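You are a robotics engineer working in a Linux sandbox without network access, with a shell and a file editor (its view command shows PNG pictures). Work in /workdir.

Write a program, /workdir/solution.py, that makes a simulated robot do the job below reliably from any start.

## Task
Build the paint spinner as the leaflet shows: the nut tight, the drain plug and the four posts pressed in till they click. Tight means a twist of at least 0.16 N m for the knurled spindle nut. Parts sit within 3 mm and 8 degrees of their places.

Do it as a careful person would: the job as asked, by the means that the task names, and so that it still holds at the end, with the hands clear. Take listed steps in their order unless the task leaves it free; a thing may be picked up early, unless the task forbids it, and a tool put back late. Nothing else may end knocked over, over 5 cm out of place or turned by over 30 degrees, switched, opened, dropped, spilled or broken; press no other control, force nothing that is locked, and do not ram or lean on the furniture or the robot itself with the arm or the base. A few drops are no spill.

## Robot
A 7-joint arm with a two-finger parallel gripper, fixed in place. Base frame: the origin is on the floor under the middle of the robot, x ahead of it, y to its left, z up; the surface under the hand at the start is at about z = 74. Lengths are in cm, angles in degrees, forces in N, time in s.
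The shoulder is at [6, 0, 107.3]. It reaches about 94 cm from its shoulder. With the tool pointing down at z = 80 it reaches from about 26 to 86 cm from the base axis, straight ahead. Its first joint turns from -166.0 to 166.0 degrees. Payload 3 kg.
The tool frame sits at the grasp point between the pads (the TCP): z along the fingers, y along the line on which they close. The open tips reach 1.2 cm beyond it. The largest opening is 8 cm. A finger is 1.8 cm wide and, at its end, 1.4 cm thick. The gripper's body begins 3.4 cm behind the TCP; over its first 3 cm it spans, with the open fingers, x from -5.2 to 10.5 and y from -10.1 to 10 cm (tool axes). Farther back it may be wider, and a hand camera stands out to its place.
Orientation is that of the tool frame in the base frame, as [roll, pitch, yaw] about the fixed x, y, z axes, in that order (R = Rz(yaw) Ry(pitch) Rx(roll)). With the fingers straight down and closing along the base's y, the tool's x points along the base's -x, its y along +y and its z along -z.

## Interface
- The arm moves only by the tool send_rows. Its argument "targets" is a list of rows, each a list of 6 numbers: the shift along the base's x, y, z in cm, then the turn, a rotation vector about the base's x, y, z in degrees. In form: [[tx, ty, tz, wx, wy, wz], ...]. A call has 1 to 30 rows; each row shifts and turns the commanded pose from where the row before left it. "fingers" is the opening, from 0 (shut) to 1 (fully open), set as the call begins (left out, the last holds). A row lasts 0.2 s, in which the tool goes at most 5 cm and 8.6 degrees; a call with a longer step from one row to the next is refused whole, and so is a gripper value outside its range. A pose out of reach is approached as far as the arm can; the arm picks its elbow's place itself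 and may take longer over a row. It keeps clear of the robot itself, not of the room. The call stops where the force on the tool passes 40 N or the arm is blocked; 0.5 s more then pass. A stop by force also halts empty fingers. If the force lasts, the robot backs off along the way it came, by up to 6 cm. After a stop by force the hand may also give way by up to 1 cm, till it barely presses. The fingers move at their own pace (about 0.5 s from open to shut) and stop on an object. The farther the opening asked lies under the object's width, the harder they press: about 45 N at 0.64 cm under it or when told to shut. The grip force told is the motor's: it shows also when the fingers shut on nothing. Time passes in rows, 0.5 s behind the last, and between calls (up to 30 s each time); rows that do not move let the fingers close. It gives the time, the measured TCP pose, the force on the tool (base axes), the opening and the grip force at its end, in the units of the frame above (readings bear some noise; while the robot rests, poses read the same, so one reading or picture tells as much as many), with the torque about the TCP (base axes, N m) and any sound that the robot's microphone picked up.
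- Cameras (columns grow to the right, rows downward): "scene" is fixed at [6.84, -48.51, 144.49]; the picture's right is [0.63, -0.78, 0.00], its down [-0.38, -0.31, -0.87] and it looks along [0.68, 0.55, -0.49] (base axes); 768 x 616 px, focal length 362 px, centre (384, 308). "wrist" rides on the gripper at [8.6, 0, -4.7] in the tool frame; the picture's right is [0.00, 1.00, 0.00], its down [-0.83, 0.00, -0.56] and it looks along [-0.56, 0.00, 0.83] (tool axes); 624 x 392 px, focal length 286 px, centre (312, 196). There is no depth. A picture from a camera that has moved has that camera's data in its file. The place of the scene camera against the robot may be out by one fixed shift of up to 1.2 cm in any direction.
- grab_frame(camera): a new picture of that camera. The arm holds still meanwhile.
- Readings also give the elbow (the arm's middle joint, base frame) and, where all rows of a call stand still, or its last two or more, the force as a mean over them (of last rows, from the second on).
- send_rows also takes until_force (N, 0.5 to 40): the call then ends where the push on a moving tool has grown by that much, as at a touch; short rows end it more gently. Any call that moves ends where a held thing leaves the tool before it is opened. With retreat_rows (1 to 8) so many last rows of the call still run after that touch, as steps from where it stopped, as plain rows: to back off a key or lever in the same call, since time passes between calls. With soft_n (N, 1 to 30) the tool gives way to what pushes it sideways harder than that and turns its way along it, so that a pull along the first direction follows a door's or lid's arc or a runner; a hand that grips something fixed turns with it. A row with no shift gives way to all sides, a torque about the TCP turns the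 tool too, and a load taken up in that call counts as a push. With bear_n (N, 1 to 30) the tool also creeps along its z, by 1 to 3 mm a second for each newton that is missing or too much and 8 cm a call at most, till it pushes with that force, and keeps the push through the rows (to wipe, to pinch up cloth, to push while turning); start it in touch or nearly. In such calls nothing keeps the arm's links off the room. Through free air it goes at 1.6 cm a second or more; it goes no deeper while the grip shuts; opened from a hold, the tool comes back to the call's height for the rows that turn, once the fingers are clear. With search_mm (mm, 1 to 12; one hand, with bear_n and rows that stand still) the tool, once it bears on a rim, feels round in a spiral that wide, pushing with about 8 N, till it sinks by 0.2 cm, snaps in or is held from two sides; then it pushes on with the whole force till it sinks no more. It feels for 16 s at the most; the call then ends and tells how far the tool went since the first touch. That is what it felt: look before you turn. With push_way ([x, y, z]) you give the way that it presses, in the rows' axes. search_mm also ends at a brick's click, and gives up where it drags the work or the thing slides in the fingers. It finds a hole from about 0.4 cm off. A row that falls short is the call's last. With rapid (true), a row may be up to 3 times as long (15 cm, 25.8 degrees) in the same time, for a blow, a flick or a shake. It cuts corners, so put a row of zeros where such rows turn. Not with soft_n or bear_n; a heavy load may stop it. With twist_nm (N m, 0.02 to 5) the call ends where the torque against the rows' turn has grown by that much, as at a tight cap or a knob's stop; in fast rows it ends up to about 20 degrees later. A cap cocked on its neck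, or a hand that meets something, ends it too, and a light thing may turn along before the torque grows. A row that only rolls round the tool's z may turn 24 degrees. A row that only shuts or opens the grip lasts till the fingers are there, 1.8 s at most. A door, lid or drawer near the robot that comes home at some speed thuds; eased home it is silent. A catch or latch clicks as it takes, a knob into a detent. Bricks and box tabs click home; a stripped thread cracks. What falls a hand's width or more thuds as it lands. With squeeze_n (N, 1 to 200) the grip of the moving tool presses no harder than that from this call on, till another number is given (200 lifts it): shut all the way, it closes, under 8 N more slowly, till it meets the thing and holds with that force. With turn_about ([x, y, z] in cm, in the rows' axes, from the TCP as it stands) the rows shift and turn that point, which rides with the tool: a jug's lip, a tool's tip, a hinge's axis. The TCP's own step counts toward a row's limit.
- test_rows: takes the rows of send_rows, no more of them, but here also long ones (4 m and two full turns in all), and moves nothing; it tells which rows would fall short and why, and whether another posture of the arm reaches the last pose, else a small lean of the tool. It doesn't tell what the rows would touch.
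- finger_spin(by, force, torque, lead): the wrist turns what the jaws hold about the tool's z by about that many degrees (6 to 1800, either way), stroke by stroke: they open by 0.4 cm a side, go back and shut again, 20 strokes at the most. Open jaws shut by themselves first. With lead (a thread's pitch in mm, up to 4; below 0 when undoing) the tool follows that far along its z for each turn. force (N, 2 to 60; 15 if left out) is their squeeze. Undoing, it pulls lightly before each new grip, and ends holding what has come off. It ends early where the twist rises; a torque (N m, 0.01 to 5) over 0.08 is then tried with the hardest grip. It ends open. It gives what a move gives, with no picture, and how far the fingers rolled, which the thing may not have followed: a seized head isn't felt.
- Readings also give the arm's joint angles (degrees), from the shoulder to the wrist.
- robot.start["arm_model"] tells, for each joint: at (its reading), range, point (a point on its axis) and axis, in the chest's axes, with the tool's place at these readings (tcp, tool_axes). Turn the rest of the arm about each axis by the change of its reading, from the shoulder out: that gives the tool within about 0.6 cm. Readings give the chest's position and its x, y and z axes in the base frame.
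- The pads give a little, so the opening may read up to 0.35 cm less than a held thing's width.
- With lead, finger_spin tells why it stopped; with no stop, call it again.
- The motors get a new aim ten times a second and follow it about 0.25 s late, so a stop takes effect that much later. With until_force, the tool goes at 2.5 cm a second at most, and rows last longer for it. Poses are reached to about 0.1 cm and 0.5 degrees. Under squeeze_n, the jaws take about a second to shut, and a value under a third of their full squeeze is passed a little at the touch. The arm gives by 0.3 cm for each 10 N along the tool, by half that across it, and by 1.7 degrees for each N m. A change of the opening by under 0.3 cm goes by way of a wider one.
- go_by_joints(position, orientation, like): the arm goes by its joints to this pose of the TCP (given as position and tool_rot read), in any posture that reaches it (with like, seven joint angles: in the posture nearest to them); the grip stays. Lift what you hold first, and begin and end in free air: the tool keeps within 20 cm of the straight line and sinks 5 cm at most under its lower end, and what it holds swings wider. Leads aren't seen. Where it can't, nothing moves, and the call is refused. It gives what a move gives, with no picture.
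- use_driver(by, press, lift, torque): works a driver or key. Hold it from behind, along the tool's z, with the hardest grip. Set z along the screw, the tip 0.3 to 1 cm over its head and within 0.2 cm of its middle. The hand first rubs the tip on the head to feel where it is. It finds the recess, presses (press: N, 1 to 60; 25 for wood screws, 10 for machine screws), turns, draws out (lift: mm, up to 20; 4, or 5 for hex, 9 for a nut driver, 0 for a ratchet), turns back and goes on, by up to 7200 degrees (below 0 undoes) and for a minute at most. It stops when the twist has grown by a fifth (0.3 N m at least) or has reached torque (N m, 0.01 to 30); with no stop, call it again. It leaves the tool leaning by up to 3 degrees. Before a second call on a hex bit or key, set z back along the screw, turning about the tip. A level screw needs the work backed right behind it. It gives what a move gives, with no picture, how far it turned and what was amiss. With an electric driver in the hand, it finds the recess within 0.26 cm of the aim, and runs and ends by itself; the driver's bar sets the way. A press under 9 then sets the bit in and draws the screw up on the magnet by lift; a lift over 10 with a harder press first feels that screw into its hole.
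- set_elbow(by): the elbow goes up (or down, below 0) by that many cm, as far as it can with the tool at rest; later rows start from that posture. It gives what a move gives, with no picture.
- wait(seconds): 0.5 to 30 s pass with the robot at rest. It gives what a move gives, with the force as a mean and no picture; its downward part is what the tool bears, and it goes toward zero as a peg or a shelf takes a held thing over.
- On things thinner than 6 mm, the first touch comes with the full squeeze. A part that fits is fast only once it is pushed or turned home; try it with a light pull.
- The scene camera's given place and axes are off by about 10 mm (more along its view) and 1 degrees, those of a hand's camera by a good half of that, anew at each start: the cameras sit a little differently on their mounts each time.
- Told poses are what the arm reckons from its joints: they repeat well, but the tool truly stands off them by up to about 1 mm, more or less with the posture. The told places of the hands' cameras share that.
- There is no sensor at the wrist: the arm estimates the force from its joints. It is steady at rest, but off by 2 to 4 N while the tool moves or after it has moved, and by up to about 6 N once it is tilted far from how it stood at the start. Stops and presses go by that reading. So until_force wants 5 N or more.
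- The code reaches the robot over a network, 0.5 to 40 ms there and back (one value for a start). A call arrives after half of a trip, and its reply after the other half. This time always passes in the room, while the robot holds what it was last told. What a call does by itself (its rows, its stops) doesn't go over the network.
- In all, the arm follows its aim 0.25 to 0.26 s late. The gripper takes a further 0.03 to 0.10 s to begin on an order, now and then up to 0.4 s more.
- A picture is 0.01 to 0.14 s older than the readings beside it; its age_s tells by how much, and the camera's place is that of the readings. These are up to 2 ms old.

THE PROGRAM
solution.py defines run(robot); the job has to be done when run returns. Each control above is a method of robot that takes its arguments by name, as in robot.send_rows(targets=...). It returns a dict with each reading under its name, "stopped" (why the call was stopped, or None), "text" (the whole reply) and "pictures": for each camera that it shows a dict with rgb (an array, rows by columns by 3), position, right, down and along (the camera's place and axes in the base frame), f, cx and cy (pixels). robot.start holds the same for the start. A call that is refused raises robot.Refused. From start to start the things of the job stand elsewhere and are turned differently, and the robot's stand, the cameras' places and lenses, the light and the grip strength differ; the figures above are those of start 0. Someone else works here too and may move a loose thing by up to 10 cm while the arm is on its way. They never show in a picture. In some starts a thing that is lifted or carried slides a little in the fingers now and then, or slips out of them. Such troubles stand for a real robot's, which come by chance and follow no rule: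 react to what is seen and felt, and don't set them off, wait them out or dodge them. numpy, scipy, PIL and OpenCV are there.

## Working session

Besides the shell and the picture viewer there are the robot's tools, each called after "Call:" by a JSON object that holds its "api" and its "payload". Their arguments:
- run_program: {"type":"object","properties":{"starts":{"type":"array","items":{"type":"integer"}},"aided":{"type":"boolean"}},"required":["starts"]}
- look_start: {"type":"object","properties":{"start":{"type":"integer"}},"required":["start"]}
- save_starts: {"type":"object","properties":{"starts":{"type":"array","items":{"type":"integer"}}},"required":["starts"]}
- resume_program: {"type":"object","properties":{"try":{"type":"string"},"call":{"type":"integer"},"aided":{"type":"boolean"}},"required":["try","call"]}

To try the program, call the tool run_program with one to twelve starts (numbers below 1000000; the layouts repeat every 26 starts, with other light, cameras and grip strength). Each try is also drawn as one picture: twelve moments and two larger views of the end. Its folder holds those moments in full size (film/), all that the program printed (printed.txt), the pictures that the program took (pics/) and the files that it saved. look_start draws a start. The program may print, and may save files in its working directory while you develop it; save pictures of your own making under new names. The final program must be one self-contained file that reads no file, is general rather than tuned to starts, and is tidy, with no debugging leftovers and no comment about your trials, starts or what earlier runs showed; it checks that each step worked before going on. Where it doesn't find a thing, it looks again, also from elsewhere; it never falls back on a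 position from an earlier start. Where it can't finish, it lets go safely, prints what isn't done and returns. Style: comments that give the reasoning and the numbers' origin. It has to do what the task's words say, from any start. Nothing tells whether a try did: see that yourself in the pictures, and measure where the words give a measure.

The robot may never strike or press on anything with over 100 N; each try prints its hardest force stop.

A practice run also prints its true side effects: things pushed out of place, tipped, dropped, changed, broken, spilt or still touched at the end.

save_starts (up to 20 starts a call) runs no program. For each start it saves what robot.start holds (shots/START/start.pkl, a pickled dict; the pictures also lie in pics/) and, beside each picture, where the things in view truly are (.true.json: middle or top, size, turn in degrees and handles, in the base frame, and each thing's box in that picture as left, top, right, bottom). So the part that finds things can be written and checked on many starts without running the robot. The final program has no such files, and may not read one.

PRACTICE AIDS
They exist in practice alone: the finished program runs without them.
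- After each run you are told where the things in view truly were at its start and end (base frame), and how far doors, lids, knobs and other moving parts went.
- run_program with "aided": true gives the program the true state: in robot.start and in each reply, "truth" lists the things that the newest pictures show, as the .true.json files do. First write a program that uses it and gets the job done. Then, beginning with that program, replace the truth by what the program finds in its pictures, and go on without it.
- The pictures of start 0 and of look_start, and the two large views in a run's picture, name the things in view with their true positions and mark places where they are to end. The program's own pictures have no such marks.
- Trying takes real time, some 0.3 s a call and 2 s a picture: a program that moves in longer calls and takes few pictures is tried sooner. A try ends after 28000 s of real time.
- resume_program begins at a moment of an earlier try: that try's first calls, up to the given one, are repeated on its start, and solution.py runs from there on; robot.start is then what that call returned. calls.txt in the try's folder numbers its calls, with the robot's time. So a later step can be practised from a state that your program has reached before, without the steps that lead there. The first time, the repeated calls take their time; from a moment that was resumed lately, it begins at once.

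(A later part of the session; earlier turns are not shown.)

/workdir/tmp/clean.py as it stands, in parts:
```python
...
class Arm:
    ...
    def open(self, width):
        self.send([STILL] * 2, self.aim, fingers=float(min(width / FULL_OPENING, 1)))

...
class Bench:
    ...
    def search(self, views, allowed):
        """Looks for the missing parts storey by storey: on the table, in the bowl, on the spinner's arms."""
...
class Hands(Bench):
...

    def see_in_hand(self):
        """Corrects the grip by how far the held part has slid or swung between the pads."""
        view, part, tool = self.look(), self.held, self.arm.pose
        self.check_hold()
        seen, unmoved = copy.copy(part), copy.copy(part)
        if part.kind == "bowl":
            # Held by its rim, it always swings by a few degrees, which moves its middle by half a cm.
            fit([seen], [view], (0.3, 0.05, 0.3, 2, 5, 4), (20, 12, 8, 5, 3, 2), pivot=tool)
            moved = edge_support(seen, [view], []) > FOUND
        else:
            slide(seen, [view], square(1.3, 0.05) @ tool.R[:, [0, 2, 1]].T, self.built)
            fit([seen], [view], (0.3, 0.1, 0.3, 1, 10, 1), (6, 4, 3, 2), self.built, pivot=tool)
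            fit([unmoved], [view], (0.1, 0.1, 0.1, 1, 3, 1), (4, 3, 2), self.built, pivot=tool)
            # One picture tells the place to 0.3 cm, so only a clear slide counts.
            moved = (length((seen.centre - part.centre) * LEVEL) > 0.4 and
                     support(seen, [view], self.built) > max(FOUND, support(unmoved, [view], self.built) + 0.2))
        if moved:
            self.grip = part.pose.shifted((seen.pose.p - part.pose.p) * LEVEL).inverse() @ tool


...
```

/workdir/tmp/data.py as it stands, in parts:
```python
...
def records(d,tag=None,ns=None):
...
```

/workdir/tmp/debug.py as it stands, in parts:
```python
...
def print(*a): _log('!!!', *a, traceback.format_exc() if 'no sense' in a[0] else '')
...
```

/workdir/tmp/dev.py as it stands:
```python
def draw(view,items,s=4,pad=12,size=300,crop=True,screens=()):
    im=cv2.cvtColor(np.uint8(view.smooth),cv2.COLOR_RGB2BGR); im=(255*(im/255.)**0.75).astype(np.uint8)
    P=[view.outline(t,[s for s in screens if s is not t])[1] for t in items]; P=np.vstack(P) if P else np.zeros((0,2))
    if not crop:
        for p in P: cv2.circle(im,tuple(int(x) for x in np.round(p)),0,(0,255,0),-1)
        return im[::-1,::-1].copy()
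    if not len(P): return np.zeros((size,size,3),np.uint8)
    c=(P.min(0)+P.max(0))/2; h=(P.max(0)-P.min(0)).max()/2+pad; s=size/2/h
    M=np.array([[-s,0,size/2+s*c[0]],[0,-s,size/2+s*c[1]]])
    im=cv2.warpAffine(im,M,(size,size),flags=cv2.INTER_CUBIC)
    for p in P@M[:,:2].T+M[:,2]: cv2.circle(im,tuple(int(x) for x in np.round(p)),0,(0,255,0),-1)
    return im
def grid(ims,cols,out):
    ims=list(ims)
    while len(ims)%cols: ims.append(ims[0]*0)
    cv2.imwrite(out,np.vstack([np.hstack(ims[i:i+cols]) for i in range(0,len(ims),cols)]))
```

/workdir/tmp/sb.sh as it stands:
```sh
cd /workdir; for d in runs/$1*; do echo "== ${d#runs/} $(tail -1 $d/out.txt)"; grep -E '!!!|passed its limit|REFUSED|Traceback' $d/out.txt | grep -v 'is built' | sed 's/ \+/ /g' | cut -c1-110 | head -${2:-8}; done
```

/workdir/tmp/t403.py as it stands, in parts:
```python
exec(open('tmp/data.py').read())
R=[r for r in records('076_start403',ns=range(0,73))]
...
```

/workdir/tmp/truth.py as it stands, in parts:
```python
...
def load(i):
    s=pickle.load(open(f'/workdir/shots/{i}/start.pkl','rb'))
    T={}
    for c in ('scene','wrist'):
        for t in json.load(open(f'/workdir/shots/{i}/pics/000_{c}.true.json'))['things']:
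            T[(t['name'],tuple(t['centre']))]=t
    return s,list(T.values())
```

Call:
{"api": "run_program", "payload": {"starts": [412,413,414,415,416,417,418,419,420,421,422,423]}}

```text
start 412: the program ran to its end; ended at 1252 s after 670 calls; force stops 0; side effects: none; picture: runs/077_start412/film.png
truly, at the start (base frame, cm): splash bowl middle [73.0, 48.4, 76.5], turned 110.0 degrees; spacer sleeve middle [83.6, -8.5, 74.7], turned 147.0 degrees; ball bearing middle [53.5, -30.7, 74.5], turned -34.0 degrees; paint shield middle [86.5, -32.9, 74.6], turned -176.0 degrees; spinner hub middle [56.0, -1.1, 75.6], turned 136.0 degrees; wide washer middle [78.6, -31.3, 74.1], turned -58.0 degrees; red spinner arm middle [58.4, -14.0, 75.3], turned -4.0 degrees; yellow spinner arm middle [64.8, -22.6, 75.7], turned -6.0 degrees; drain plug middle [72.4, -41.0, 75.3], turned -151.0 degrees; red canvas post middle [49.6, 2.4, 76.0], turned -22.0 degrees; red canvas post middle [75.9, -6.2, 76.0], turned -75.0 degrees; yellow canvas post middle [81.2, -14.1, 75.6], turned -153.0 degrees; yellow canvas post middle [78.8, -26.9, 75.6], turned 116.0 degrees; knurled spindle nut middle [66.1, -42.9, 74.7], turned 173.0 degrees
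truly, at the end (base frame, cm): splash bowl middle [68.9, 7.9, 78.5], turned -92.0 degrees; spacer sleeve middle [69.0, 8.0, 80.9], turned 159.0 degrees; paint shield middle [69.0, 8.0, 83.3], turned 44.0 degrees; spinner hub middle [69.0, 8.0, 85.6], turned -90.0 degrees; wide washer middle [69.0, 7.9, 87.3], turned -153.0 degrees; red spinner arm middle [69.0, 8.0, 86.0], turned 91.0 degrees; yellow spinner arm middle [69.0, 8.0, 86.8], turned 1.0 degrees; drain plug middle [59.5, 8.2, 77.3], turned 149.0 degrees; red canvas post middle [69.2, 0.0, 87.7], turned -23.0 degrees; red canvas post middle [68.8, 16.0, 87.7], turned -163.0 degrees; yellow canvas post middle [77.0, 8.2, 88.1], turned -143.0 degrees; yellow canvas post middle [61.0, 7.9, 88.1], turned 126.0 degrees; knurled spindle nut middle [68.9, 8.0, 88.2], turned -178.0 degrees; cast spinner foot middle [68.9, 8.0, 81.4], turned -90.0 degrees

start 413: the program ran to its end; ended at 1183 s after 623 calls; force stops 0; side effects: none; picture: runs/077_start413/film.png
truly, at the start (base frame, cm): splash bowl middle [69.2, 47.4, 76.5], turned 27.0 degrees; spacer sleeve middle [57.5, -12.5, 74.7], turned 13.0 degrees; ball bearing middle [59.6, -18.0, 74.5], turned -47.0 degrees; paint shield middle [40.6, -25.5, 74.6], turned 120.0 degrees; spinner hub middle [85.7, -34.6, 75.6], turned 170.0 degrees; wide washer middle [61.9, -26.0, 74.1], turned -57.0 degrees; red spinner arm middle [66.7, -3.9, 75.8], turned 2.0 degrees; yellow spinner arm middle [72.9, -12.2, 75.6], turned 16.0 degrees; drain plug middle [60.6, 5.0, 75.3], turned 61.0 degrees; red canvas post middle [53.8, -2.2, 76.0], turned -54.0 degrees; red canvas post middle [41.4, 3.9, 76.0], turned 42.0 degrees; yellow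 canvas post middle [87.7, -7.8, 75.6], turned -131.0 degrees; yellow canvas post middle [81.3, 14.3, 75.6], turned 84.0 degrees; knurled spindle nut middle [90.4, -2.7, 74.7], turned -71.0 degrees; cast spinner foot middle [69.0, 18.0, 81.4], turned -90.0 degrees
truly, at the end (base frame, cm): splash bowl middle [68.9, 18.1, 78.5], turned -89.0 degrees; spacer sleeve middle [68.9, 18.0, 80.9], turned 34.0 degrees; paint shield middle [69.0, 18.0, 83.3], turned 140.0 degrees; spinner hub middle [68.9, 18.0, 85.6], turned 0.0 degrees; wide washer middle [68.9, 18.0, 87.3], turned -31.0 degrees; red spinner arm middle [68.9, 18.0, 86.0], turned 90.0 degrees; yellow spinner arm middle [69.0, 18.0, 86.8], turned -1.0 degrees; drain plug middle [59.5, 17.9, 77.3], turned 136.0 degrees; red canvas post middle [68.9, 26.0, 87.7], turned -33.0 degrees; red canvas post middle [69.0, 10.0, 87.7], turned -98.0 degrees; yellow canvas post middle [61.0, 18.1, 88.1], turned -113.0 degrees; yellow canvas post middle [77.0, 17.9, 88.1], turned 132.0 degrees; knurled spindle nut middle [69.0, 18.0, 88.2], turned -61.0 degrees; cast spinner foot middle [69.0, 18.0, 81.4], turned -90.0 degrees

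start 414: the program ran to its end; ended at 1059 s after 567 calls; force stops 0; side effects: none; picture: runs/077_start414/film.png
truly, at the start (base frame, cm): splash bowl middle [56.4, 59.6, 76.5], turned 120.0 degrees; spacer sleeve middle [82.2, -10.3, 74.7], turned 91.0 degrees; ball bearing middle [44.8, 0.2, 74.5], turned -149.0 degrees; paint shield middle [53.8, -10.8, 74.6], turned 157.0 degrees; spinner hub middle [71.9, -3.2, 75.6], turned -103.0 degrees; wide washer middle [74.4, -12.2, 74.1], turned -109.0 degrees; red spinner arm middle [69.2, 10.1, 75.8], turned 3.0 degrees; yellow spinner arm middle [69.5, 4.0, 75.8], turned -8.0 degrees; drain plug middle [53.4, 10.6, 75.3], turned -143.0 degrees; red canvas post middle [46.8, 27.0, 76.0], turned 128.0 degrees; red canvas post middle [52.4, 26.9, 76.0], turned -16.0 degrees; yellow canvas post middle [43.1, 27.3, 75.6], turned -83.0 degrees; yellow canvas post middle [81.3, 11.8, 75.6], turned 67.0 degrees; knurled spindle nut middle [82.7, -2.2, 74.7], turned -53.0 degrees; cast spinner foot middle [69.0, 33.0, 81.4], turned -90.0 degrees
truly, at the end (base frame, cm): splash bowl middle [69.1, 32.9, 78.5], turned -93.0 degrees; spacer sleeve middle [69.1, 33.0, 80.9], turned 151.0 degrees; paint shield middle [69.0, 33.0, 83.3], turned -172.0 degrees; spinner hub middle [69.0, 33.0, 85.6], turned -179.0 degrees; wide washer middle [69.0, 32.9, 87.3], turned -70.0 degrees; red spinner arm middle [69.0, 33.0, 86.0], turned 91.0 degrees; yellow spinner arm middle [69.1, 33.0, 86.8], turned 1.0 degrees; drain plug middle [59.7, 33.5, 77.3], turned -143.0 degrees; red canvas post middle [69.2, 25.0, 87.7], turned 148.0 degrees; red canvas post middle [68.8, 41.0, 87.7], turned 15.0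 degrees; yellow canvas post middle [61.1, 32.8, 88.1], turned -53.0 degrees; yellow canvas post middle [77.1, 33.2, 88.1], turned 37.0 degrees; knurled spindle nut middle [69.0, 33.0, 88.2], turned -23.0 degrees; cast spinner foot middle [69.0, 33.0, 81.4], turned -90.0 degrees

start 415: the program ran to its end; ended at 1334 s after 698 calls; force stops 0; side effects: none; picture: runs/077_start415/film.png
truly, at the start (base frame, cm): splash bowl middle [13.7, 79.4, 76.5], turned 17.0 degrees; spacer sleeve middle [52.8, 11.4, 74.7], turned -135.0 degrees; ball bearing middle [41.9, 45.4, 74.5], turned -111.0 degrees; paint shield middle [78.5, 18.3, 74.6], turned -91.0 degrees; spinner hub middle [42.6, 28.7, 75.6], turned 62.0 degrees; wide washer middle [54.7, 31.1, 74.1], turned -22.0 degrees; red spinner arm middle [65.8, 51.0, 75.5], turned 41.0 degrees; yellow spinner arm middle [67.1, 39.3, 74.4], turned 44.0 degrees; drain plug middle [29.1, 50.6, 75.3], turned -142.0 degrees; red canvas post middle [52.8, 67.7, 76.0], turned 71.0 degrees; red canvas post middle [33.8, 71.9, 76.0], turned 93.0 degrees; yellow canvas post middle [56.7, 60.2, 75.6], turned -21.0 degrees; yellow canvas post middle [78.7, 32.0, 75.6], turned 53.0 degrees; knurled spindle nut middle [59.2, 27.1, 74.7], turned 80.0 degrees; cast spinner foot middle [43.1, 61.5, 81.4], turned -45.0 degrees
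truly, at the end (base frame, cm): splash bowl middle [43.1, 61.4, 78.5], turned -46.0 degrees; spacer sleeve middle [43.1, 61.6, 80.9], turned -42.0 degrees; paint shield middle [43.1, 61.6, 83.3], turned -31.0 degrees; spinner hub middle [43.1, 61.5, 85.6], turned 43.0 degrees; wide washer middle [43.1, 61.5, 87.3], turned 45.0 degrees; red spinner arm middle [43.1, 61.6, 86.0], turned 132.0 degrees; yellow spinner arm middle [43.1, 61.6, 86.8], turned 42.0 degrees; drain plug middle [36.3, 54.9, 77.3], turned 77.0 degrees; red canvas post middle [48.5, 55.6, 87.7], turned 120.0 degrees; red canvas post middle [37.7, 67.5, 87.7], turned -126.0 degrees; yellow canvas post middle [49.0, 67.0, 88.1], turned 18.0 degrees; yellow canvas post middle [37.2, 56.2, 88.1], turned 113.0 degrees; knurled spindle nut middle [43.1, 61.5, 88.2], turned 134.0 degrees; cast spinner foot middle [43.1, 61.5, 81.4], turned -45.0 degrees

start 416: the program ran to its end; ended at 1625 s after 896 calls; force stops 0; side effects: none; picture: runs/077_start416/film.png
truly, at the start (base frame, cm): splash bowl middle [69.7, 63.0, 76.5], turned -144.0 degrees; spacer sleeve middle [58.0, 23.6, 74.7], turned 122.0 degrees; ball bearing middle [55.4, 18.6, 74.5], turned 81.0 degrees; paint shield middle [73.5, -22.7, 74.6], turned -83.0 degrees; spinner hub middle [49.0, 9.8, 75.6], turned -113.0 degrees; wide washer middle [83.7, -2.4, 74.1], turned -55.0 degrees; red spinner arm middle [77.0, 9.7, 75.8], turned 1.0 degrees; yellow spinner arm middle [76.5, 4.6, 75.8], turned -2.0 degrees; drain plug middle [83.7, -9.0, 75.3], turned -135.0 degrees; red canvas post middle [65.0, -11.0, 76.0], turned -34.0 degrees; red canvas post middle [87.6, 33.9, 76.0], turned 36.0 degrees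; yellow canvas post middle [88.5, 15.4, 75.6], turned 41.0 degrees; yellow canvas post middle [82.4, 14.0, 75.6], turned 73.0 degrees; knurled spindle nut middle [65.5, -1.1, 74.7], turned -122.0 degrees; cast spinner foot middle [74.0, 33.0, 81.4], turned -90.0 degrees
truly, at the end (base frame, cm): splash bowl middle [74.1, 32.8, 78.5], turned -83.0 degrees; spacer sleeve middle [74.1, 32.9, 80.9], turned 160.0 degrees; paint shield middle [74.2, 32.9, 83.3], turned -46.0 degrees; spinner hub middle [74.2, 32.9, 85.6], turned -162.0 degrees; wide washer middle [74.1, 32.9, 87.3], turned 76.0 degrees; red spinner arm middle [74.1, 32.9, 86.0], turned -74.0 degrees; yellow spinner arm middle [74.2, 32.9, 86.8], turned 18.0 degrees; red canvas post middle [76.4, 25.2, 87.7], turned -12.0 degrees; red canvas post middle [71.9, 40.6, 87.7], turned -122.0 degrees; yellow canvas post middle [81.8, 35.3, 88.1], turned 44.0 degrees; yellow canvas post middle [66.6, 30.4, 88.1], turned 132.0 degrees; knurled spindle nut middle [74.1, 32.9, 88.2], turned -111.0 degrees; cast spinner foot middle [74.1, 32.9, 81.4], turned -81.0 degrees

start 417: the program ran to its end; ended at 1074 s after 554 calls; force stops 0; side effects: none; picture: runs/077_start417/film.png
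truly, at the start (base frame, cm): splash bowl middle [11.8, 80.3, 76.5], turned -48.0 degrees; spacer sleeve middle [70.0, 36.5, 74.7], turned 96.0 degrees; ball bearing middle [51.8, 51.0, 74.5], turned -146.0 degrees; paint shield middle [66.0, 15.2, 74.6], turned -123.0 degrees; spinner hub middle [47.8, 29.3, 75.6], turned 146.0 degrees; wide washer middle [66.3, 25.9, 74.1], turned -49.0 degrees; red spinner arm middle [58.4, 43.2, 75.8], turned 46.0 degrees; yellow spinner arm middle [65.6, 43.0, 75.8], turned 44.0 degrees; drain plug middle [35.7, 34.2, 75.3], turned 90.0 degrees; red canvas post middle [23.2, 65.7, 76.0], turned -134.0 degrees; red canvas post middle [57.1, 47.3, 74.7], turned -123.0 degrees; yellow canvas post middle [29.9, 63.9, 75.6], turned -99.0 degrees; yellow canvas post middle [85.6, 34.4, 75.6], turned 23.0 degrees; knurled spindle nut middle [56.0, 14.6, 74.7], turned 121.0 degrees
truly, at the end (base frame, cm): splash bowl middle [43.1, 61.4, 78.5], turned -45.0 degrees; spacer sleeve middle [43.1, 61.6, 80.9], turned 156.0 degrees; paint shield middle [43.1, 61.5, 83.3], turned -63.0 degrees; spinner hub middle [43.2, 61.6, 85.6], turned 135.0 degrees; wide washer middle [43.2, 61.5, 87.3], turned 8.0 degrees; red spinner arm middle [43.1, 61.6, 86.0], turned 135.0 degrees; yellow spinner arm middle [43.2, 61.6, 86.8], turned 45.0 degrees; drain plug middle [36.4, 54.8, 77.3], turned 130.0 degrees; red canvas post middle [48.8, 56.0, 87.7], turned -84.0 degrees; red canvas post middle [37.4, 67.2, 87.7], turned -93.0 degrees; yellow canvas post middle [48.8, 67.3, 88.1], turned -88.0 degrees; yellow canvas post middle [37.5, 55.9, 88.1], turned 43.0 degrees; knurled spindle nut middle [43.1, 61.5, 88.2], turned -175.0 degrees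; cast spinner foot middle [43.1, 61.5, 81.4], turned -45.0 degrees

start 418: the program ran to its end; ended at 1206 s after 624 calls; force stops 0; side effects: none; picture: runs/077_start418/film.png
truly, at the start (base frame, cm): splash bowl middle [70.4, 52.8, 76.5], turned 58.0 degrees; spacer sleeve middle [39.2, -5.4, 74.7], turned 20.0 degrees; ball bearing middle [52.1, -28.8, 74.5], turned 89.0 degrees; paint shield middle [85.4, -20.0, 74.6], turned 43.0 degrees; spinner hub middle [70.5, -38.8, 75.6], turned -89.0 degrees; wide washer middle [76.4, -22.3, 74.1], turned -98.0 degrees; red spinner arm middle [71.3, -6.0, 75.8], turned -3.0 degrees; yellow spinner arm middle [68.6, -13.4, 75.5], turned 6.0 degrees; drain plug middle [59.7, -1.0, 75.3], turned -28.0 degrees; red canvas post middle [54.9, 15.0, 76.0], turned 138.0 degrees; red canvas post middle [43.0, 0.1, 76.0], turned 61.0 degrees; yellow canvas post middle [41.5, 9.0, 75.6], turned -77.0 degrees; yellow canvas post middle [54.8, 1.6, 74.7], turned -86.0 degrees; knurled spindle nut middle [62.4, -22.4, 74.7], turned -84.0 degrees; cast spinner foot middle [69.0, 18.0, 81.4], turned -90.0 degrees
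truly, at the end (base frame, cm): splash bowl middle [69.0, 18.4, 78.5], turned -91.0 degrees; spacer sleeve middle [69.0, 18.4, 80.9], turned -70.0 degrees; paint shield middle [69.0, 18.4, 83.3], turned -76.0 degrees; spinner hub middle [69.0, 18.4, 85.6], turned -87.0 degrees; wide washer middle [69.0, 18.4, 87.3], turned -85.0 degrees; red spinner arm middle [69.0, 18.4, 86.0], turned 94.0 degrees; yellow spinner arm middle [69.0, 18.4, 86.8], turned 2.0 degrees; drain plug middle [59.6, 18.6, 77.3], turned 62.0 degrees; red canvas post middle [68.4, 26.4, 87.7], turned 152.0 degrees; red canvas post middle [69.5, 10.4, 87.9], turned -70.0 degrees; yellow canvas post middle [61.0, 18.1, 88.1], turned -108.0 degrees; yellow canvas post middle [77.0, 18.7, 88.1], turned -138.0 degrees; knurled spindle nut middle [69.0, 18.4, 88.2], turned -64.0 degrees; cast spinner foot middle [69.0, 18.4, 81.4], turned -90.0 degrees

start 419: the program ran to its end; ended at 1024 s after 518 calls; force stops 0; side effects: none; picture: runs/077_start419/film.png
truly, at the start (base frame, cm): splash bowl middle [61.9, 51.6, 76.5], turned -82.0 degrees; spacer sleeve middle [39.0, -4.5, 74.7], turned 175.0 degrees; ball bearing middle [44.3, -20.6, 74.5], turned -81.0 degrees; paint shield middle [76.9, -31.5, 74.6], turned 166.0 degrees; spinner hub middle [44.8, -1.8, 75.6], turned 96.0 degrees; wide washer middle [79.3, -23.3, 74.1], turned -107.0 degrees; red spinner arm middle [71.2, -4.5, 75.8], turned 9.0 degrees; yellow spinner arm middle [74.1, -11.7, 75.8], turned 5.0 degrees; drain plug middle [85.8, -0.7, 75.3], turned -111.0 degrees; red canvas post middle [73.4, -22.2, 76.0], turned 102.0 degrees; red canvas post middle [82.3, 9.4, 76.0], turned 6.0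 degrees; yellow canvas post middle [53.3, 30.1, 75.6], turned -81.0 degrees; yellow canvas post middle [93.3, -15.0, 75.6], turned -96.0 degrees; knurled spindle nut middle [63.4, -17.7, 74.7], turned -9.0 degrees; cast spinner foot middle [69.0, 18.0, 81.4], turned -90.0 degrees
truly, at the end (base frame, cm): splash bowl middle [69.1, 18.1, 78.5], turned -93.0 degrees; spacer sleeve middle [68.9, 18.0, 80.9], turned -48.0 degrees; paint shield middle [68.9, 18.0, 83.3], turned -175.0 degrees; spinner hub middle [68.9, 18.0, 85.6], turned 90.0 degrees; wide washer middle [69.0, 18.0, 87.3], turned -86.0 degrees; red spinner arm middle [68.9, 18.0, 86.0], turned 90.0 degrees; yellow spinner arm middle [69.0, 18.0, 86.8], turned 0.0 degrees; drain plug middle [59.7, 18.5, 77.3], turned 108.0 degrees; red canvas post middle [69.0, 10.0, 87.7], turned 112.0 degrees; red canvas post middle [68.8, 26.0, 87.7], turned -113.0 degrees; yellow canvas post middle [77.0, 18.1, 88.1], turned -71.0 degrees; yellow canvas post middle [61.0, 18.0, 88.1], turned 103.0 degrees; knurled spindle nut middle [69.0, 18.0, 88.2], turned 10.0 degrees; cast spinner foot middle [69.0, 18.0, 81.4], turned -90.0 degrees

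start 420: the program ran to its end; ended at 2486 s after 1345 calls; force stops 0; side effects: none; picture: runs/077_start420/film.png
truly, at the start (base frame, cm): splash bowl middle [69.2, 46.0, 76.5], turned -10.0 degrees; spacer sleeve middle [49.0, 13.2, 74.7], turned -162.0 degrees; ball bearing middle [78.2, -25.7, 74.5], turned -106.0 degrees; paint shield middle [91.7, -12.5, 74.6], turned -85.0 degrees; spinner hub middle [52.4, -6.5, 75.6], turned 40.0 degrees; wide washer middle [60.7, -28.4, 74.1], turned -119.0 degrees; red spinner arm middle [70.5, -4.5, 75.8], turned 6.0 degrees; yellow spinner arm middle [71.0, -13.8, 75.2], turned 0.0 degrees; drain plug middle [80.1, -20.8, 75.3], turned -67.0 degrees; red canvas post middle [42.3, -12.2, 76.0], turned 173.0 degrees; red canvas post middle [82.5, 20.2, 76.0], turned -73.0 degrees; yellow canvas post middle [65.7, 5.0, 75.6], turned -6.0 degrees; yellow canvas post middle [85.4, 7.8, 75.6], turned -177.0 degrees; knurled spindle nut middle [60.4, 4.4, 74.7], turned -99.0 degrees; cast spinner foot middle [69.0, 18.0, 81.4], turned -90.0 degrees
truly, at the end (base frame, cm): splash bowl middle [68.9, 18.1, 78.5], turned -87.0 degrees; spacer sleeve middle [69.0, 18.0, 80.9], turned -157.0 degrees; paint shield middle [69.0, 18.0, 83.3], turned 123.0 degrees; spinner hub middle [69.0, 18.0, 85.6], turned -2.0 degrees; wide washer middle [69.0, 18.0, 87.3], turned -100.0 degrees; red spinner arm middle [69.0, 18.1, 86.0], turned 88.0 degrees; yellow spinner arm middle [69.0, 18.1, 86.8], turned -1.0 degrees; drain plug middle [59.5, 17.6, 77.3], turned 36.0 degrees; red canvas post middle [69.3, 26.1, 87.7], turned -39.0 degrees; red canvas post middle [68.7, 10.1, 87.7], turned 46.0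 degrees; yellow canvas post middle [77.0, 17.9, 88.1], turned -97.0 degrees; yellow canvas post middle [61.0, 18.3, 88.1], turned 64.0 degrees; knurled spindle nut middle [69.0, 18.0, 88.2], turned 11.0 degrees; cast spinner foot middle [69.0, 18.0, 81.4], turned -90.0 degrees

start 421: the program ran to its end; ended at 1249 s after 630 calls; force stops 0; side effects: none; picture: runs/077_start421/film.png
truly, at the start (base frame, cm): splash bowl middle [73.8, -0.6, 76.5], turned 130.0 degrees; spacer sleeve middle [31.3, -60.0, 74.7], turned 42.0 degrees; ball bearing middle [33.6, -47.5, 74.5], turned -47.0 degrees; paint shield middle [32.8, -78.1, 74.6], turned 26.0 degrees; spinner hub middle [53.2, -19.4, 75.6], turned 105.0 degrees; wide washer middle [28.6, -64.0, 74.7], turned -128.0 degrees; red spinner arm middle [45.5, -51.0, 75.8], turned -46.0 degrees; yellow spinner arm middle [39.8, -59.4, 75.1], turned -45.0 degrees; drain plug middle [69.3, -48.4, 75.3], turned -123.0 degrees; red canvas post middle [41.7, -28.6, 76.0], turned 107.0 degrees; red canvas post middle [76.4, -38.0, 76.0], turned -69.0 degrees; yellow canvas post middle [51.9, -63.3, 75.6], turned 79.0 degrees; yellow canvas post middle [47.7, -72.0, 75.6], turned -4.0 degrees; knurled spindle nut middle [64.4, -51.6, 74.7], turned 6.0 degrees; cast spinner foot middle [61.5, -36.1, 81.4], turned -135.0 degrees
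truly, at the end (base frame, cm): splash bowl middle [61.4, -36.0, 78.5], turned -133.0 degrees; spacer sleeve middle [61.5, -36.0, 80.9], turned 1.0 degrees; paint shield middle [61.5, -36.1, 83.3], turned 67.0 degrees; spinner hub middle [61.5, -36.1, 85.6], turned 136.0 degrees; wide washer middle [61.5, -36.1, 87.3], turned 70.0 degrees; red spinner arm middle [61.5, -36.1, 86.0], turned 46.0 degrees; yellow spinner arm middle [61.6, -36.1, 86.8], turned 136.0 degrees; drain plug middle [54.6, -29.6, 77.3], turned -113.0 degrees; red canvas post middle [56.0, -41.9, 87.7], turned 67.0 degrees; red canvas post middle [67.1, -30.3, 87.7], turned 102.0 degrees; yellow canvas post middle [67.3, -41.6, 88.1], turned 49.0 degrees; yellow canvas post middle [55.8, -30.6, 88.1], turned 37.0 degrees; knurled spindle nut middle [61.5, -36.1, 88.2], turned 46.0 degrees; cast spinner foot middle [61.5, -36.1, 81.4], turned -135.0 degrees

start 422: the program ran to its end; ended at 1113 s after 587 calls; force stops 0; side effects: none; picture: runs/077_start422/film.png
truly, at the start (base frame, cm): splash bowl middle [67.7, 61.6, 76.5], turned 49.0 degrees; spacer sleeve middle [56.6, -4.2, 74.7], turned -163.0 degrees; ball bearing middle [53.6, 9.3, 74.5], turned 26.0 degrees; paint shield middle [87.9, -18.3, 74.6], turned -91.0 degrees; spinner hub middle [64.4, -31.1, 75.6], turned 82.0 degrees; wide washer middle [58.0, -18.9, 74.1], turned -79.0 degrees; red spinner arm middle [69.3, -0.4, 75.8], turned -3.0 degrees; yellow spinner arm middle [70.4, -10.6, 74.4], turned 10.0 degrees; drain plug middle [83.8, 1.5, 75.3], turned -5.0 degrees; red canvas post middle [85.9, 5.3, 76.0], turned 25.0 degrees; red canvas post middle [82.8, 9.5, 76.0], turned 171.0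 degrees; yellow canvas post middle [49.1, -4.0, 75.6], turned -56.0 degrees; yellow canvas post middle [80.7, 24.1, 75.6], turned -130.0 degrees; knurled spindle nut middle [44.3, -12.6, 74.7], turned 45.0 degrees; cast spinner foot middle [69.0, 23.0, 81.4], turned -90.0 degrees
truly, at the end (base frame, cm): splash bowl middle [69.0, 22.9, 78.5], turned -91.0 degrees; spacer sleeve middle [69.0, 23.0, 80.9], turned -142.0 degrees; paint shield middle [69.0, 23.0, 83.3], turned -71.0 degrees; spinner hub middle [69.0, 23.0, 85.6], turned -1.0 degrees; wide washer middle [69.0, 23.0, 87.3], turned -56.0 degrees; red spinner arm middle [69.1, 23.0, 86.0], turned 89.0 degrees; yellow spinner arm middle [69.0, 23.0, 86.8], turned 0.0 degrees; drain plug middle [59.6, 23.1, 77.3], turned -115.0 degrees; red canvas post middle [68.9, 15.0, 87.7], turned 34.0 degrees; red canvas post middle [69.2, 31.0, 87.7], turned 101.0 degrees; yellow canvas post middle [61.0, 23.0, 88.1], turned -36.0 degrees; yellow canvas post middle [77.0, 23.0, 88.1], turned -101.0 degrees; knurled spindle nut middle [69.0, 23.0, 88.2], turned 85.0 degrees; cast spinner foot middle [69.0, 23.0, 81.4], turned -90.0 degrees

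start 423: the program ran to its end; ended at 1146 s after 581 calls; force stops 0; side effects: none; picture: runs/077_start423/film.png
truly, at the start (base frame, cm): splash bowl middle [62.0, 58.0, 76.5], turned 50.0 degrees; spacer sleeve middle [48.9, -5.5, 74.7], turned -33.0 degrees; ball bearing middle [50.3, 7.4, 74.5], turned 142.0 degrees; paint shield middle [57.1, -25.2, 74.6], turned 161.0 degrees; spinner hub middle [61.6, 15.9, 75.6], turned 113.0 degrees; wide washer middle [69.6, -13.7, 75.0], turned -69.0 degrees; red spinner arm middle [70.1, 5.3, 75.8], turned 1.0 degrees; yellow spinner arm middle [69.5, -0.8, 75.8], turned 0.0 degrees; drain plug middle [52.0, 21.9, 75.3], turned -11.0 degrees; red canvas post middle [76.9, -12.5, 76.0], turned 14.0 degrees; red canvas post middle [91.4, -6.2, 76.0], turned 150.0 degrees; yellow canvas post middle [47.2, 27.2, 75.6], turned -52.0 degrees; yellow canvas post middle [82.0, 15.9, 75.6], turned -122.0 degrees; knurled spindle nut middle [68.2, -7.6, 74.7], turned 151.0 degrees
truly, at the end (base frame, cm): splash bowl middle [68.9, 27.9, 78.5], turned -92.0 degrees; spacer sleeve middle [68.9, 28.0, 80.9], turned -13.0 degrees; paint shield middle [69.0, 28.0, 83.3], turned -179.0 degrees; spinner hub middle [69.0, 28.0, 85.6], turned -89.0 degrees; wide washer middle [69.0, 28.0, 87.3], turned -167.0 degrees; red spinner arm middle [69.0, 28.0, 86.0], turned -89.0 degrees; yellow spinner arm middle [69.0, 28.1, 86.8], turned 0.0 degrees; drain plug middle [59.5, 28.2, 77.3], turned 179.0 degrees; red canvas post middle [69.2, 20.0, 87.7], turned 33.0 degrees; red canvas post middle [68.8, 36.0, 87.7], turned 171.0 degrees; yellow canvas post middle [61.0, 28.0, 88.1], turned -21.0 degrees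; yellow canvas post middle [77.0, 28.1, 88.1], turned 126.0 degrees; knurled spindle nut middle [69.0, 28.0, 88.2], turned 171.0 degrees; cast spinner foot middle [69.0, 28.0, 81.4], turned -90.0 degrees
```

```bash
cd /workdir; sh tmp/sb.sh 077 7; grep -c "snap" runs/077*/out.txt | tr '\n' ' '; echo; grep -n "mount red post" -A12 runs/077_start418/out.txt | cut -c1-210 | head -30; grep "bear_n" runs/077_start418/io.txt | cut -c1-400
```

```text
== 077_start412  670 END clock 1252.4 cpu 100 pictures 110
 407 !!! Setback: the yellow arm does not go down. 
== 077_start413  623 END clock 1182.6 cpu 112 pictures 110
 384 !!! Setback: the fingers missed the washer. 
 429 !!! Setback: the washer slipped out of the fingers. 
== 077_start414  567 END clock 1059.0 cpu 87 pictures 95
 331 !!! Setback: the washer slipped out of the fingers. 
== 077_start415  698 END clock 1333.8 cpu 104 pictures 113
 352 !!! Setback: the hub has swung round in the fingers. 
== 077_start416  896 END clock 1625.3 cpu 171 pictures 150
 472 !!! Setback: the washer slipped out of the fingers. 
 513 !!! Setback: the washer slipped out of the fingers. 
 612 !!! Setback: the washer has swung round in the fingers. 
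 614 !!! Setback: the washer slipped out of the fingers. 
== 077_start417  554 END clock 1073.7 cpu 103 pictures 91
== 077_start418  623 END clock 1206.4 cpu 112 pictures 107
 577 REFUSED go_by_joints it found no way there; nothing moved
== 077_start419  518 END clock 1023.6 cpu 92 pictures 90
== 077_start420 1345 END clock 2486.1 cpu 335 pictures 257
 120 !!! Setback: the hand did not get through (stopped in row 3: the force on the tool changed by as much as 
 217 !!! Setback: the plug slipped out of the fingers. 
 476 !!! Setback: the yellow arm slipped out of the fingers. 
 514 !!! Setback: the yellow arm slipped out of the fingers. 
 793 !!! Setback: no grip brings the red post to its place. 
 824 !!! Setback: the red post slipped out of the fingers. 
1063 !!! Setback: no grip brings the red post to its place. 
== 077_start421  630 END clock 1248.8 cpu 127 pictures 107
== 077_start422  587 END clock 1112.5 cpu 109 pictures 99
 246 !!! Setback: the fingers missed the shield. 
== 077_start423  581 END clock 1145.7 cpu 102 pictures 97
runs/077_start412/out.txt:5 runs/077_start413/out.txt:5 runs/077_start414/out.txt:5 runs/077_start415/out.txt:5 runs/077_start416/out.txt:5 runs/077_start417/out.txt:5 runs/077_start418/out.txt:5 runs/077_start419/out.txt:5 runs/077_start420/out.txt:5 runs/077_start421/out.txt:5 runs/077_start422/out.txt:5 runs/077_start423/out.txt:5 
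80: 474 mount red post 0
81- 474   pick red post cost 0.5 lean 15/15 play 1.8 at [54.99 15.02 77.3 ]
82- 477     confirm support 0.83 red post [54.94 15.01 76.05] tilt 0
83- 495   ~ send_rows [69.03, 26.14, 88.61] F [-0.3, -0.9, 3.7] w 1.44 snap  stopped in row 3: it sank and bears again, or is held from two sides; the commanded pose is now the measured one
84- 503   sits red post [68.97 26.01 87.75] tilt 0 | foot [69.05 17.99] red arm [69.08 18.01 86.  ] tilt 0 yellow arm [69.03 17.95 86.8 ] tilt 0
85: 503 mount red post 0
86- 503   pick red post cost 0.5 lean 10/10 play 1.8 at [43.03  0.08 77.3 ]
87- 507     confirm support 0.87 red post [43.02  0.04 76.05] tilt 0
88- 522   ~ send_rows [69.29, 9.81, 88.56] F [0.0, -1.2, 4.7] w 1.44 snap  stopped in row 3: it sank and bears again, or is held from two sides; the commanded pose is now the measured one
89- 530   sits red post [69.33 10.01 87.75] tilt 0 | foot [69.05 17.99] red arm [69.07 18.06 86.  ] tilt 0 yellow arm [69.02 18.04 86.8 ] tilt 0
90- 530 mount yellow post 0
91- 537   inspected yellow post [54.89  1.55 74.86] tilt 91
92- 537   shift yellow post
93- 537     pick yellow post cost 10.2 lean 10/81 play 1.8 at [53.94  1.48 75.58]
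94- 541       confirm support 0.86 yellow post [54.91  1.55 74.86] tilt 91
95- 549     set_down
96- 564       inspected yellow post [ 55.86 -15.04  74.81] tilt 92
97- 564   pick yellow post cost 5.9 lean 25/67 play 1.8 at [ 54.55 -14.55  75.63]
166 send_r {'targets': ([0.0, 0.0, 0.0, 0.0, 0.0, 0.0], 3), 'bear_n': 14, 'search_mm': 4, 'push_way': [0, 0, -1]} -> 282.4 [59.61, 18.19, 78.84] [179.6, -9.9, 179.9] F [-1.4, -0.9, 0.1] T [0.13, -0.2, 0.05] w 1.52 22.7 j [18, 33, 1, 115, 5, 41, 14] stopped in row 3: it sank and bears again, or is held from two sides; the commanded pose is now the measured one snap
495 send_r {'targets': ([0.0, 0.0, 0.0, 0.0, 0.0, 0.0], 3), 'bear_n': 14, 'search_mm': 4, 'push_way': [0, 0, -1]} -> 982.8 [69.03, 26.14, 88.61] [-178.3, 14.5, -159.6] F [-0.3, -0.9, 3.7] T [-0.04, -0.14, 0.1] w 1.44 21.3 j [20, 31, 3, 108, -8, 26, 9] stopped in row 3: it sank and bears again, or is held from two sides; the commanded pose is now the measured one snap
522 send_r {'targets': ([0.0, 0.0, 0.0, 0.0, 0.0, 0.0], 3), 'bear_n': 14, 'search_mm': 4, 'push_way': [0, 0, -1]} -> 1029.4 [69.29, 9.81, 88.56] [178.1, -9.4, -169.8] F [0.0, -1.2, 4.7] T [0.13, -0.13, 0.01] w 1.44 21.0 j [7, 33, 2, 97, 1, 59, -2] stopped in row 3: it sank and bears again, or is held from two sides; the commanded pose is now the measured one snap
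586 send_r {'targets': ([0.0, 0.0, 0.0, 0.0, 0.0, 0.0], 3), 'bear_n': 14, 'search_mm': 4, 'push_way': [0, 0, -1]} -> 1144.4 [76.89, 17.83, 88.9] [-175.2, -66.6, 66.2] F [0.5, 0.1, 4.3] T [0.21, 0.06, 0.44] w 1.37 23.2 j [-1, 43, 7, 95, 86, 55, 50] stopped in row 3: it sank and bears again, or is held from two sides; the commanded pose is now the measured one snap
612 send_r {'targets': ([0.0, 0.0, 0.0, 0.0, 0.0, 0.0], 3), 'bear_n': 14, 'search_mm': 4, 'push_way': [0, 0, -1]} -> 1190.2 [60.88, 18.03, 88.57] [-179.4, 7.0, -160.2] F [-0.6, -0.9, 3.5] T [0.11, -0.33, -0.03] w 1.44 22.6 j [30, 19, -11, 127, 6, 28, -6] stopped in row 3: it sank and bears again, or is held from two sides; the commanded pose is now the measured one snap
```

```bash
cd /workdir && sed -n 97,120p runs/077_start418/out.txt | cut -c1-210; grep -E "^(57[6-9]|58[0-9]|59[0-2]) " runs/077_start418/io.txt | cut -c1-250; cat > tmp/t418.py <<'E'
exec(open('tmp/data.py').read())
R=[r for r in records('077_start418',ns=range(520,700))]
ims=[]
for r in R:
    print(r.n,r.tags[:3])
    if 'sits' in r.tags or 'see_in_hand' in r.tags:
        im=cv2.cvtColor(np.uint8(r.view.smooth),cv2.COLOR_RGB2BGR)[::-1,::-1].copy(); cv2.putText(im,str(r.n),(5,20),0,.6,(255,255,255),2); ims.append(im)
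ims=ims[1:7]
cv2.imwrite('tmp/v418.png',np.vstack([np.hstack(ims[k:k+2]) for k in (0,2,4)]))
E
python tmp/t418.py | tail -8
```

```text
 564   pick yellow post cost 5.9 lean 25/67 play 1.8 at [ 54.55 -14.55  75.63]
 569     confirm support 0.87 yellow post [ 55.78 -15.04  74.81] tilt 92
 577   REFUSED go_by_joints it found no way there; nothing moved
 579   ~ go_by_joints [72.73, 6.95, 94.47] F [0.1, 0.0, 0.5] w 1.37 pop  
 586   ~ send_rows [76.89, 17.83, 88.9] F [0.5, 0.1, 4.3] w 1.37 snap  stopped in row 3: it sank and bears again, or is held from two sides; the commanded pose is now the measured one
 595   sits yellow post [76.99 18.8  88.15] tilt 0 | foot [69.03 18.34] red arm [69.   18.35 86.  ] tilt 0 yellow arm [68.99 18.4  86.8 ] tilt 0
 595 mount yellow post 0
 595   pick yellow post cost 0.5 lean 5/5 play 1.8 at [41.55  8.97 76.6 ]
 599     confirm support 0.92 yellow post [41.52  8.91 75.65] tilt 0
 612   ~ send_rows [60.88, 18.03, 88.57] F [-0.6, -0.9, 3.5] w 1.44 snap  stopped in row 3: it sank and bears again, or is held from two sides; the commanded pose is now the measured one
 621   sits yellow post [61.   18.09 88.15] tilt 0 | foot [69.03 18.34] red arm [69.01 18.36 86.  ] tilt 0 yellow arm [69.02 18.42 86.8 ] tilt 0
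 623 !!! The paint spinner is built. 
 623 END clock 1206.4 cpu 112 pictures 107
576 send_r {'targets': ([0.0, 0.0, 3.87, 0.0, 0.0, 0.0], 4)} -> 1118.7 [54.52, -14.55, 81.58] [179.9, 25.1, 159.5] F [-1.8, -1.7, -0.4] T [0.01, -0.42, 0.02] w 1.37 22.6 j [-13, 23, -1, 148, 8, -16, -2]  
577 send_r {'targets': ([10.08, 9.03, 1.0, 39.94, -5.88, -22.93], 10)} -> 1121.4 [64.64, -5.55, 82.61] [144.7, 4.7, 124.9] F [0.6, -2.2, 0.2] T [0.17, -0.06, 0.3] w 1.37 22.2 j [-55, 41, 45, 134, 3, -9, 27]  
578 send_r {'targets': ([8.11, 12.45, 12.0, 42.23, 15.9, -16.19], 15)} -> 1125.0 [72.69, 6.97, 94.5] [141.3, -39.4, 107.8] F [-0.7, -1.9, -1.7] T [0.34, -0.12, 0.24] w 1.37 22.5 j [-58, 47, 65, 118, 26, 14, 50]  
579 go_by_ {} -> 1128.2 [72.73, 6.95, 94.47] [141.3, -39.5, 107.6] F [0.1, 0.0, 0.5] T [0.23, -0.13, 0.32] w 1.37 21.9 j [-1, 24, 1, 112, 82, 42, 21]  pop
580 send_r {'targets': ([3.99, 10.5, -2.0, 26.64, 22.42, -4.7], 7)} -> 1130.1 [76.75, 17.46, 92.53] [-179.5, -66.7, 69.4] F [0.4, -0.4, -1.7] T [0.45, -0.12, 0.33] w 1.37 22.4 j [-1, 38, 6, 98, 86, 54, 50]  
581 send_r {'targets': ([0.0, -0.0, -0.27, -0.0, -0.0, 0.0], 1)} -> 1130.8 [76.71, 17.47, 92.2] [-179.7, -66.7, 69.6] F [0.7, -0.9, -1.6] T [0.49, -0.13, 0.42] w 1.37 22.2 j [-1, 38, 6, 97, 86, 54, 50]  
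583 send_r {'targets': ([0.0, 0.0, -1.4, 0.0, 0.0, 0.0], 5), 'until_force': 6} -> 1132.4 [76.69, 17.5, 90.84] [-179.6, -66.7, 69.5] F [0.7, -0.4, -0.7] T [0.39, -0.07, 0.47] w 1.37 22.4 j [-1, 40, 6, 97, 87, 54, 49]  
584 send_r {'targets': ([0.02, -0.05, -0.01, 0.0, 0.0, 0.0], 1)} -> 1133.1 [76.72, 17.33, 90.83] [-179.7, -66.7, 69.6] F [-0.1, 1.1, 0.8] T [0.17, -0.11, 0.34] w 1.37 22.1 j [-1, 40, 6, 97, 87, 54, 49]  
585 send_r {'targets': ([0.0, 0.06, -0.0, 0.0, 0.0, 0.0], 1)} -> 1133.8 [76.76, 17.43, 90.83] [-179.6, -66.7, 69.6] F [-1.0, -0.5, -0.3] T [0.33, -0.16, 0.3] w 1.37 22.5 j [-1, 40, 6, 97, 87, 54, 49]  
586 send_r {'targets': ([0.0, 0.0, 0.0, 0.0, 0.0, 0.0], 3), 'bear_n': 14, 'search_mm': 4, 'push_way': [0, 0, -1]} -> 1144.4 [76.89, 17.83, 88.9] [-175.2, -66.6, 66.2] F [0.5, 0.1, 4.3] T [0.21, 0.06, 0.44] w 1.37 23.2 j [-1, 43, 7, 95, 86, 55, 50] st
587 send_r {'targets': ([0.0, 0.0, 0.0, 0.0, 0.0, 0.0], 2), 'fingers': 0.28375} -> 1146.3 [76.9, 17.83, 89.0] [-175.4, -66.6, 66.4] F [-0.4, 3.0, -1.6] T [0.25, -0.14, 0.25] w 2.29 0.1 j [-1, 42, 7, 95, 86, 55, 50]  
588 send_r {'targets': ([0.0, 0.0, 4.0, 0.0, 0.0, 0.0], 2)} -> 1147.4 [76.88, 17.81, 92.65] [-175.3, -66.5, 66.3] F [-0.4, 2.3, -1.0] T [0.37, -0.02, 0.28] w 2.29 0.1 j [-1, 38, 7, 96, 84, 55, 53]  
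589 send_r {'targets': ([0.03, 0.23, 1.65, -37.45, -15.19, 27.78], 10), 'fingers': 1.0} -> 1149.9 [76.89, 17.99, 94.26] [160.7, -29.6, 114.7] F [-0.6, -0.8, 0.6] T [0.06, -0.14, -0.05] w 7.99 0.1 j [12, 36, -4, 90, 47, 52, 50]  
590 send_r {'targets': ([0.03, 0.23, 4.63, -28.21, 1.2, 40.0], 10), 'fingers': 1.0} -> 1152.4 [76.9, 18.17, 98.92] [-179.9, -10.1, 149.7] F [0.9, -2.2, -1.4] T [0.32, -0.09, -0.05] w 7.99 0.0 j [18, 45, -9, 63, 13, 81, 38]  
591 send_r {'targets': ([0.03, 0.07, 0.15, 0.0, 0.0, 0.0], 1)} -> 1153.1 [76.91, 18.37, 99.08] [-179.9, -10.2, 149.6] F [1.5, -1.3, -0.3] T [0.24, 0.02, 0.03] w 7.99 0.1 j [18, 45, -9, 62, 13, 81, 39]  
569 ['confirm', 'pick', 'fetch']
582 ['see_in_hand', 'put_in', 'mount']
592 ['views_of', 'sits', 'mount']
595 ['views_of', 'sits', 'mount']
599 ['confirm', 'pick', 'fetch']
610 ['see_in_hand', 'put_in', 'mount']
617 ['views_of', 'sits', 'mount']
621 ['views_of', 'sits', 'mount']
```

View /workdir/tmp/v418.png

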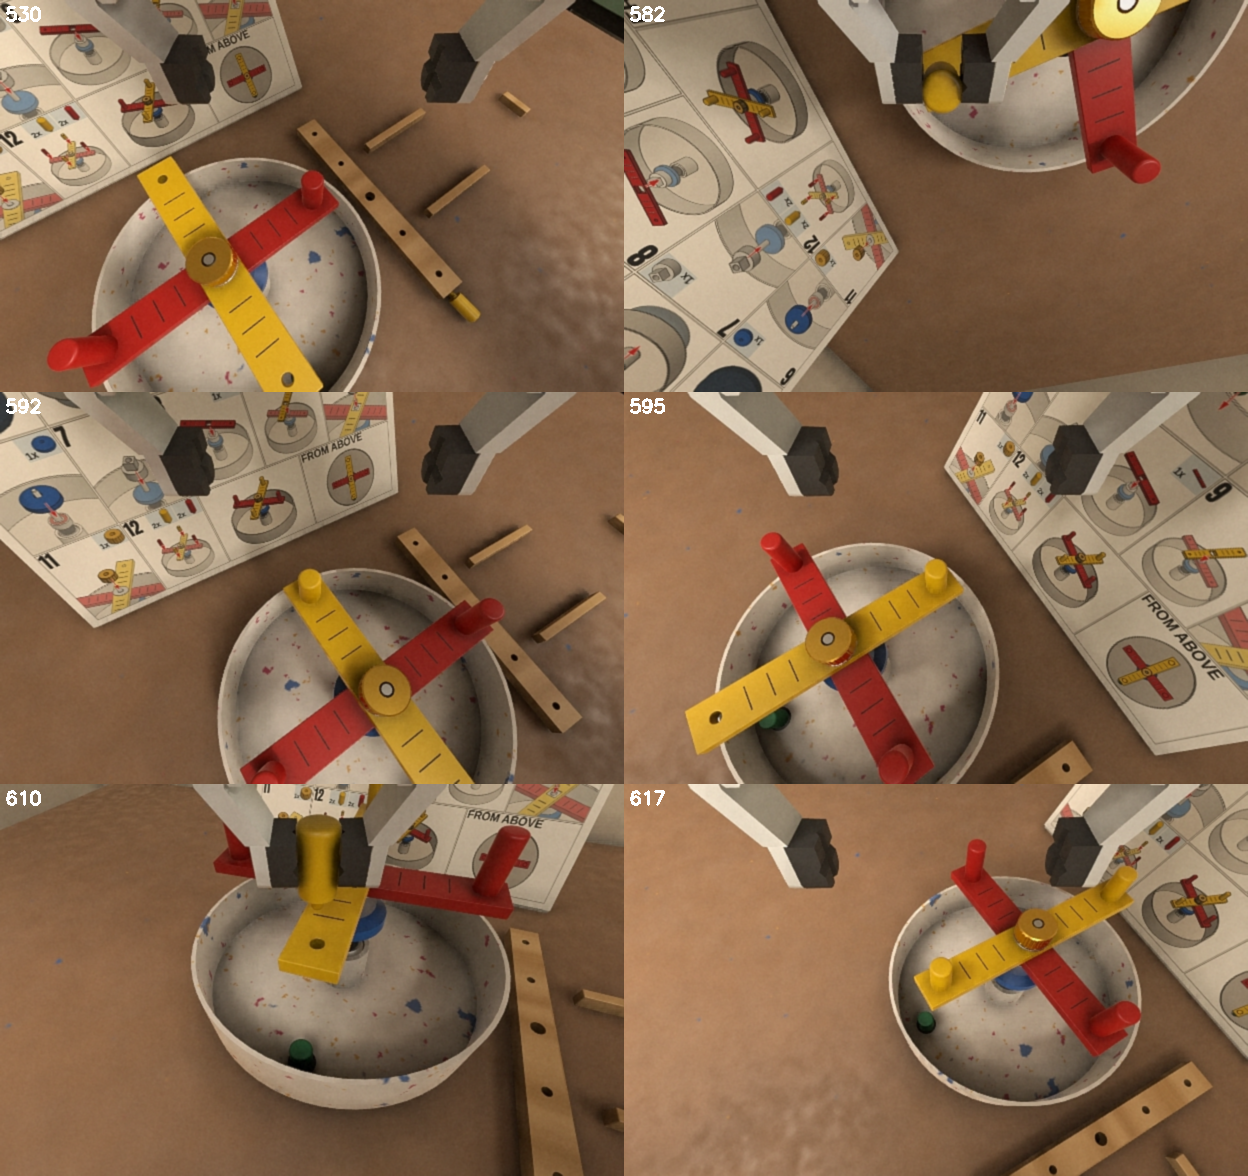

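```bash
cd /workdir; grep -l " pop" runs/*/io.txt; cat runs/0[4-7]*/io.txt | awk '{print $NF}' | grep -E '^[a-z]+$' | sort | uniq -c | sort -rn | head; for d in runs/0[6-7]*; do [ -f $d/io.txt ] && echo -n "$(grep -o 'snap' $d/io.txt | wc -l)"; done; echo
cat > tmp/swing.py <<'E'
import pickle,glob,re,numpy as np
from scipy.spatial.transform import Rotation as Ro
M=pickle.load(open('shots/0/start.pkl','rb'))['arm_model']; J=M['joints']
def fk(q):
    R=np.eye(3);t=np.zeros(3)
    for j,a in zip(J,q):
        r=Ro.from_rotvec(np.array(j['axis'])/np.linalg.norm(j['axis'])*(a-j['at']),degrees=True).as_matrix(); p=np.array(j['point'])
        t=t+R@(p-r@p); R=R@r
    A=np.array(M['tool_axes']); P=np.array(M['tcp'])+np.array([[0,0,1],[0,10,-4],[0,-10,-4],[9,0,-5]])@A
    return P@R.T+t
def dev(a,b):
    A,B=fk(a),fk(b)
    return max(np.linalg.norm(fk(a+(b-a)*s)-(A+(B-A)*s),axis=1).max() for s in (.3,.5,.7))
out=[]
for f in glob.glob('runs/0[67]*/io.txt'):
    prev=None
    for l in open(f):
        m=re.search(r' j (\[.*?\])',l)
        if not m: continue
        q=np.array(eval(m.group(1)),float)
        if ' go_by_' in l and prev is not None: out.append((dev(prev,q),abs(prev[2]),abs(q-prev).max(),f[5:17],l.split()[0],prev,q))
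        prev=q
out.sort(key=lambda o:-o[0]); print(len(out),np.percentile([o[0] for o in out],[50,90,99]).round(2),sum(o[0]>1 for o in out),sum(o[0]>2 for o in out))
for o in out[:10]: print('%.1f'%o[0],*o[1:])
for lo in range(10,70,10):
    s=[o[0] for o in out if lo<=o[2]<lo+10]; print(lo,len(s),np.round(np.percentile(s,[50,100]),2) if s else '')
E
python tmp/swing.py; cat runs/07[67]*/out.txt | grep -c REFUSED
```

```text
runs/020_start8/io.txt
runs/057_start154/io.txt
runs/058_start154/io.txt
runs/064_start205/io.txt
runs/077_start418/io.txt
    852 got
    637 snap
    134 for
    110 one
      8 pop
      7 thud
      3 held
      1 m
55555555555555555555555555555555515505855555555550055555555555555000000555555555555555555555555
1Traceback (most recent call last):
  File "/workdir/tmp/swing.py", line 3, in <module>
    M=pickle.load(open('shots/0/start.pkl','rb'))['arm_model']; J=M['joints']
                                                                  ~^^^^^^^^^^
KeyError: 'joints'
```

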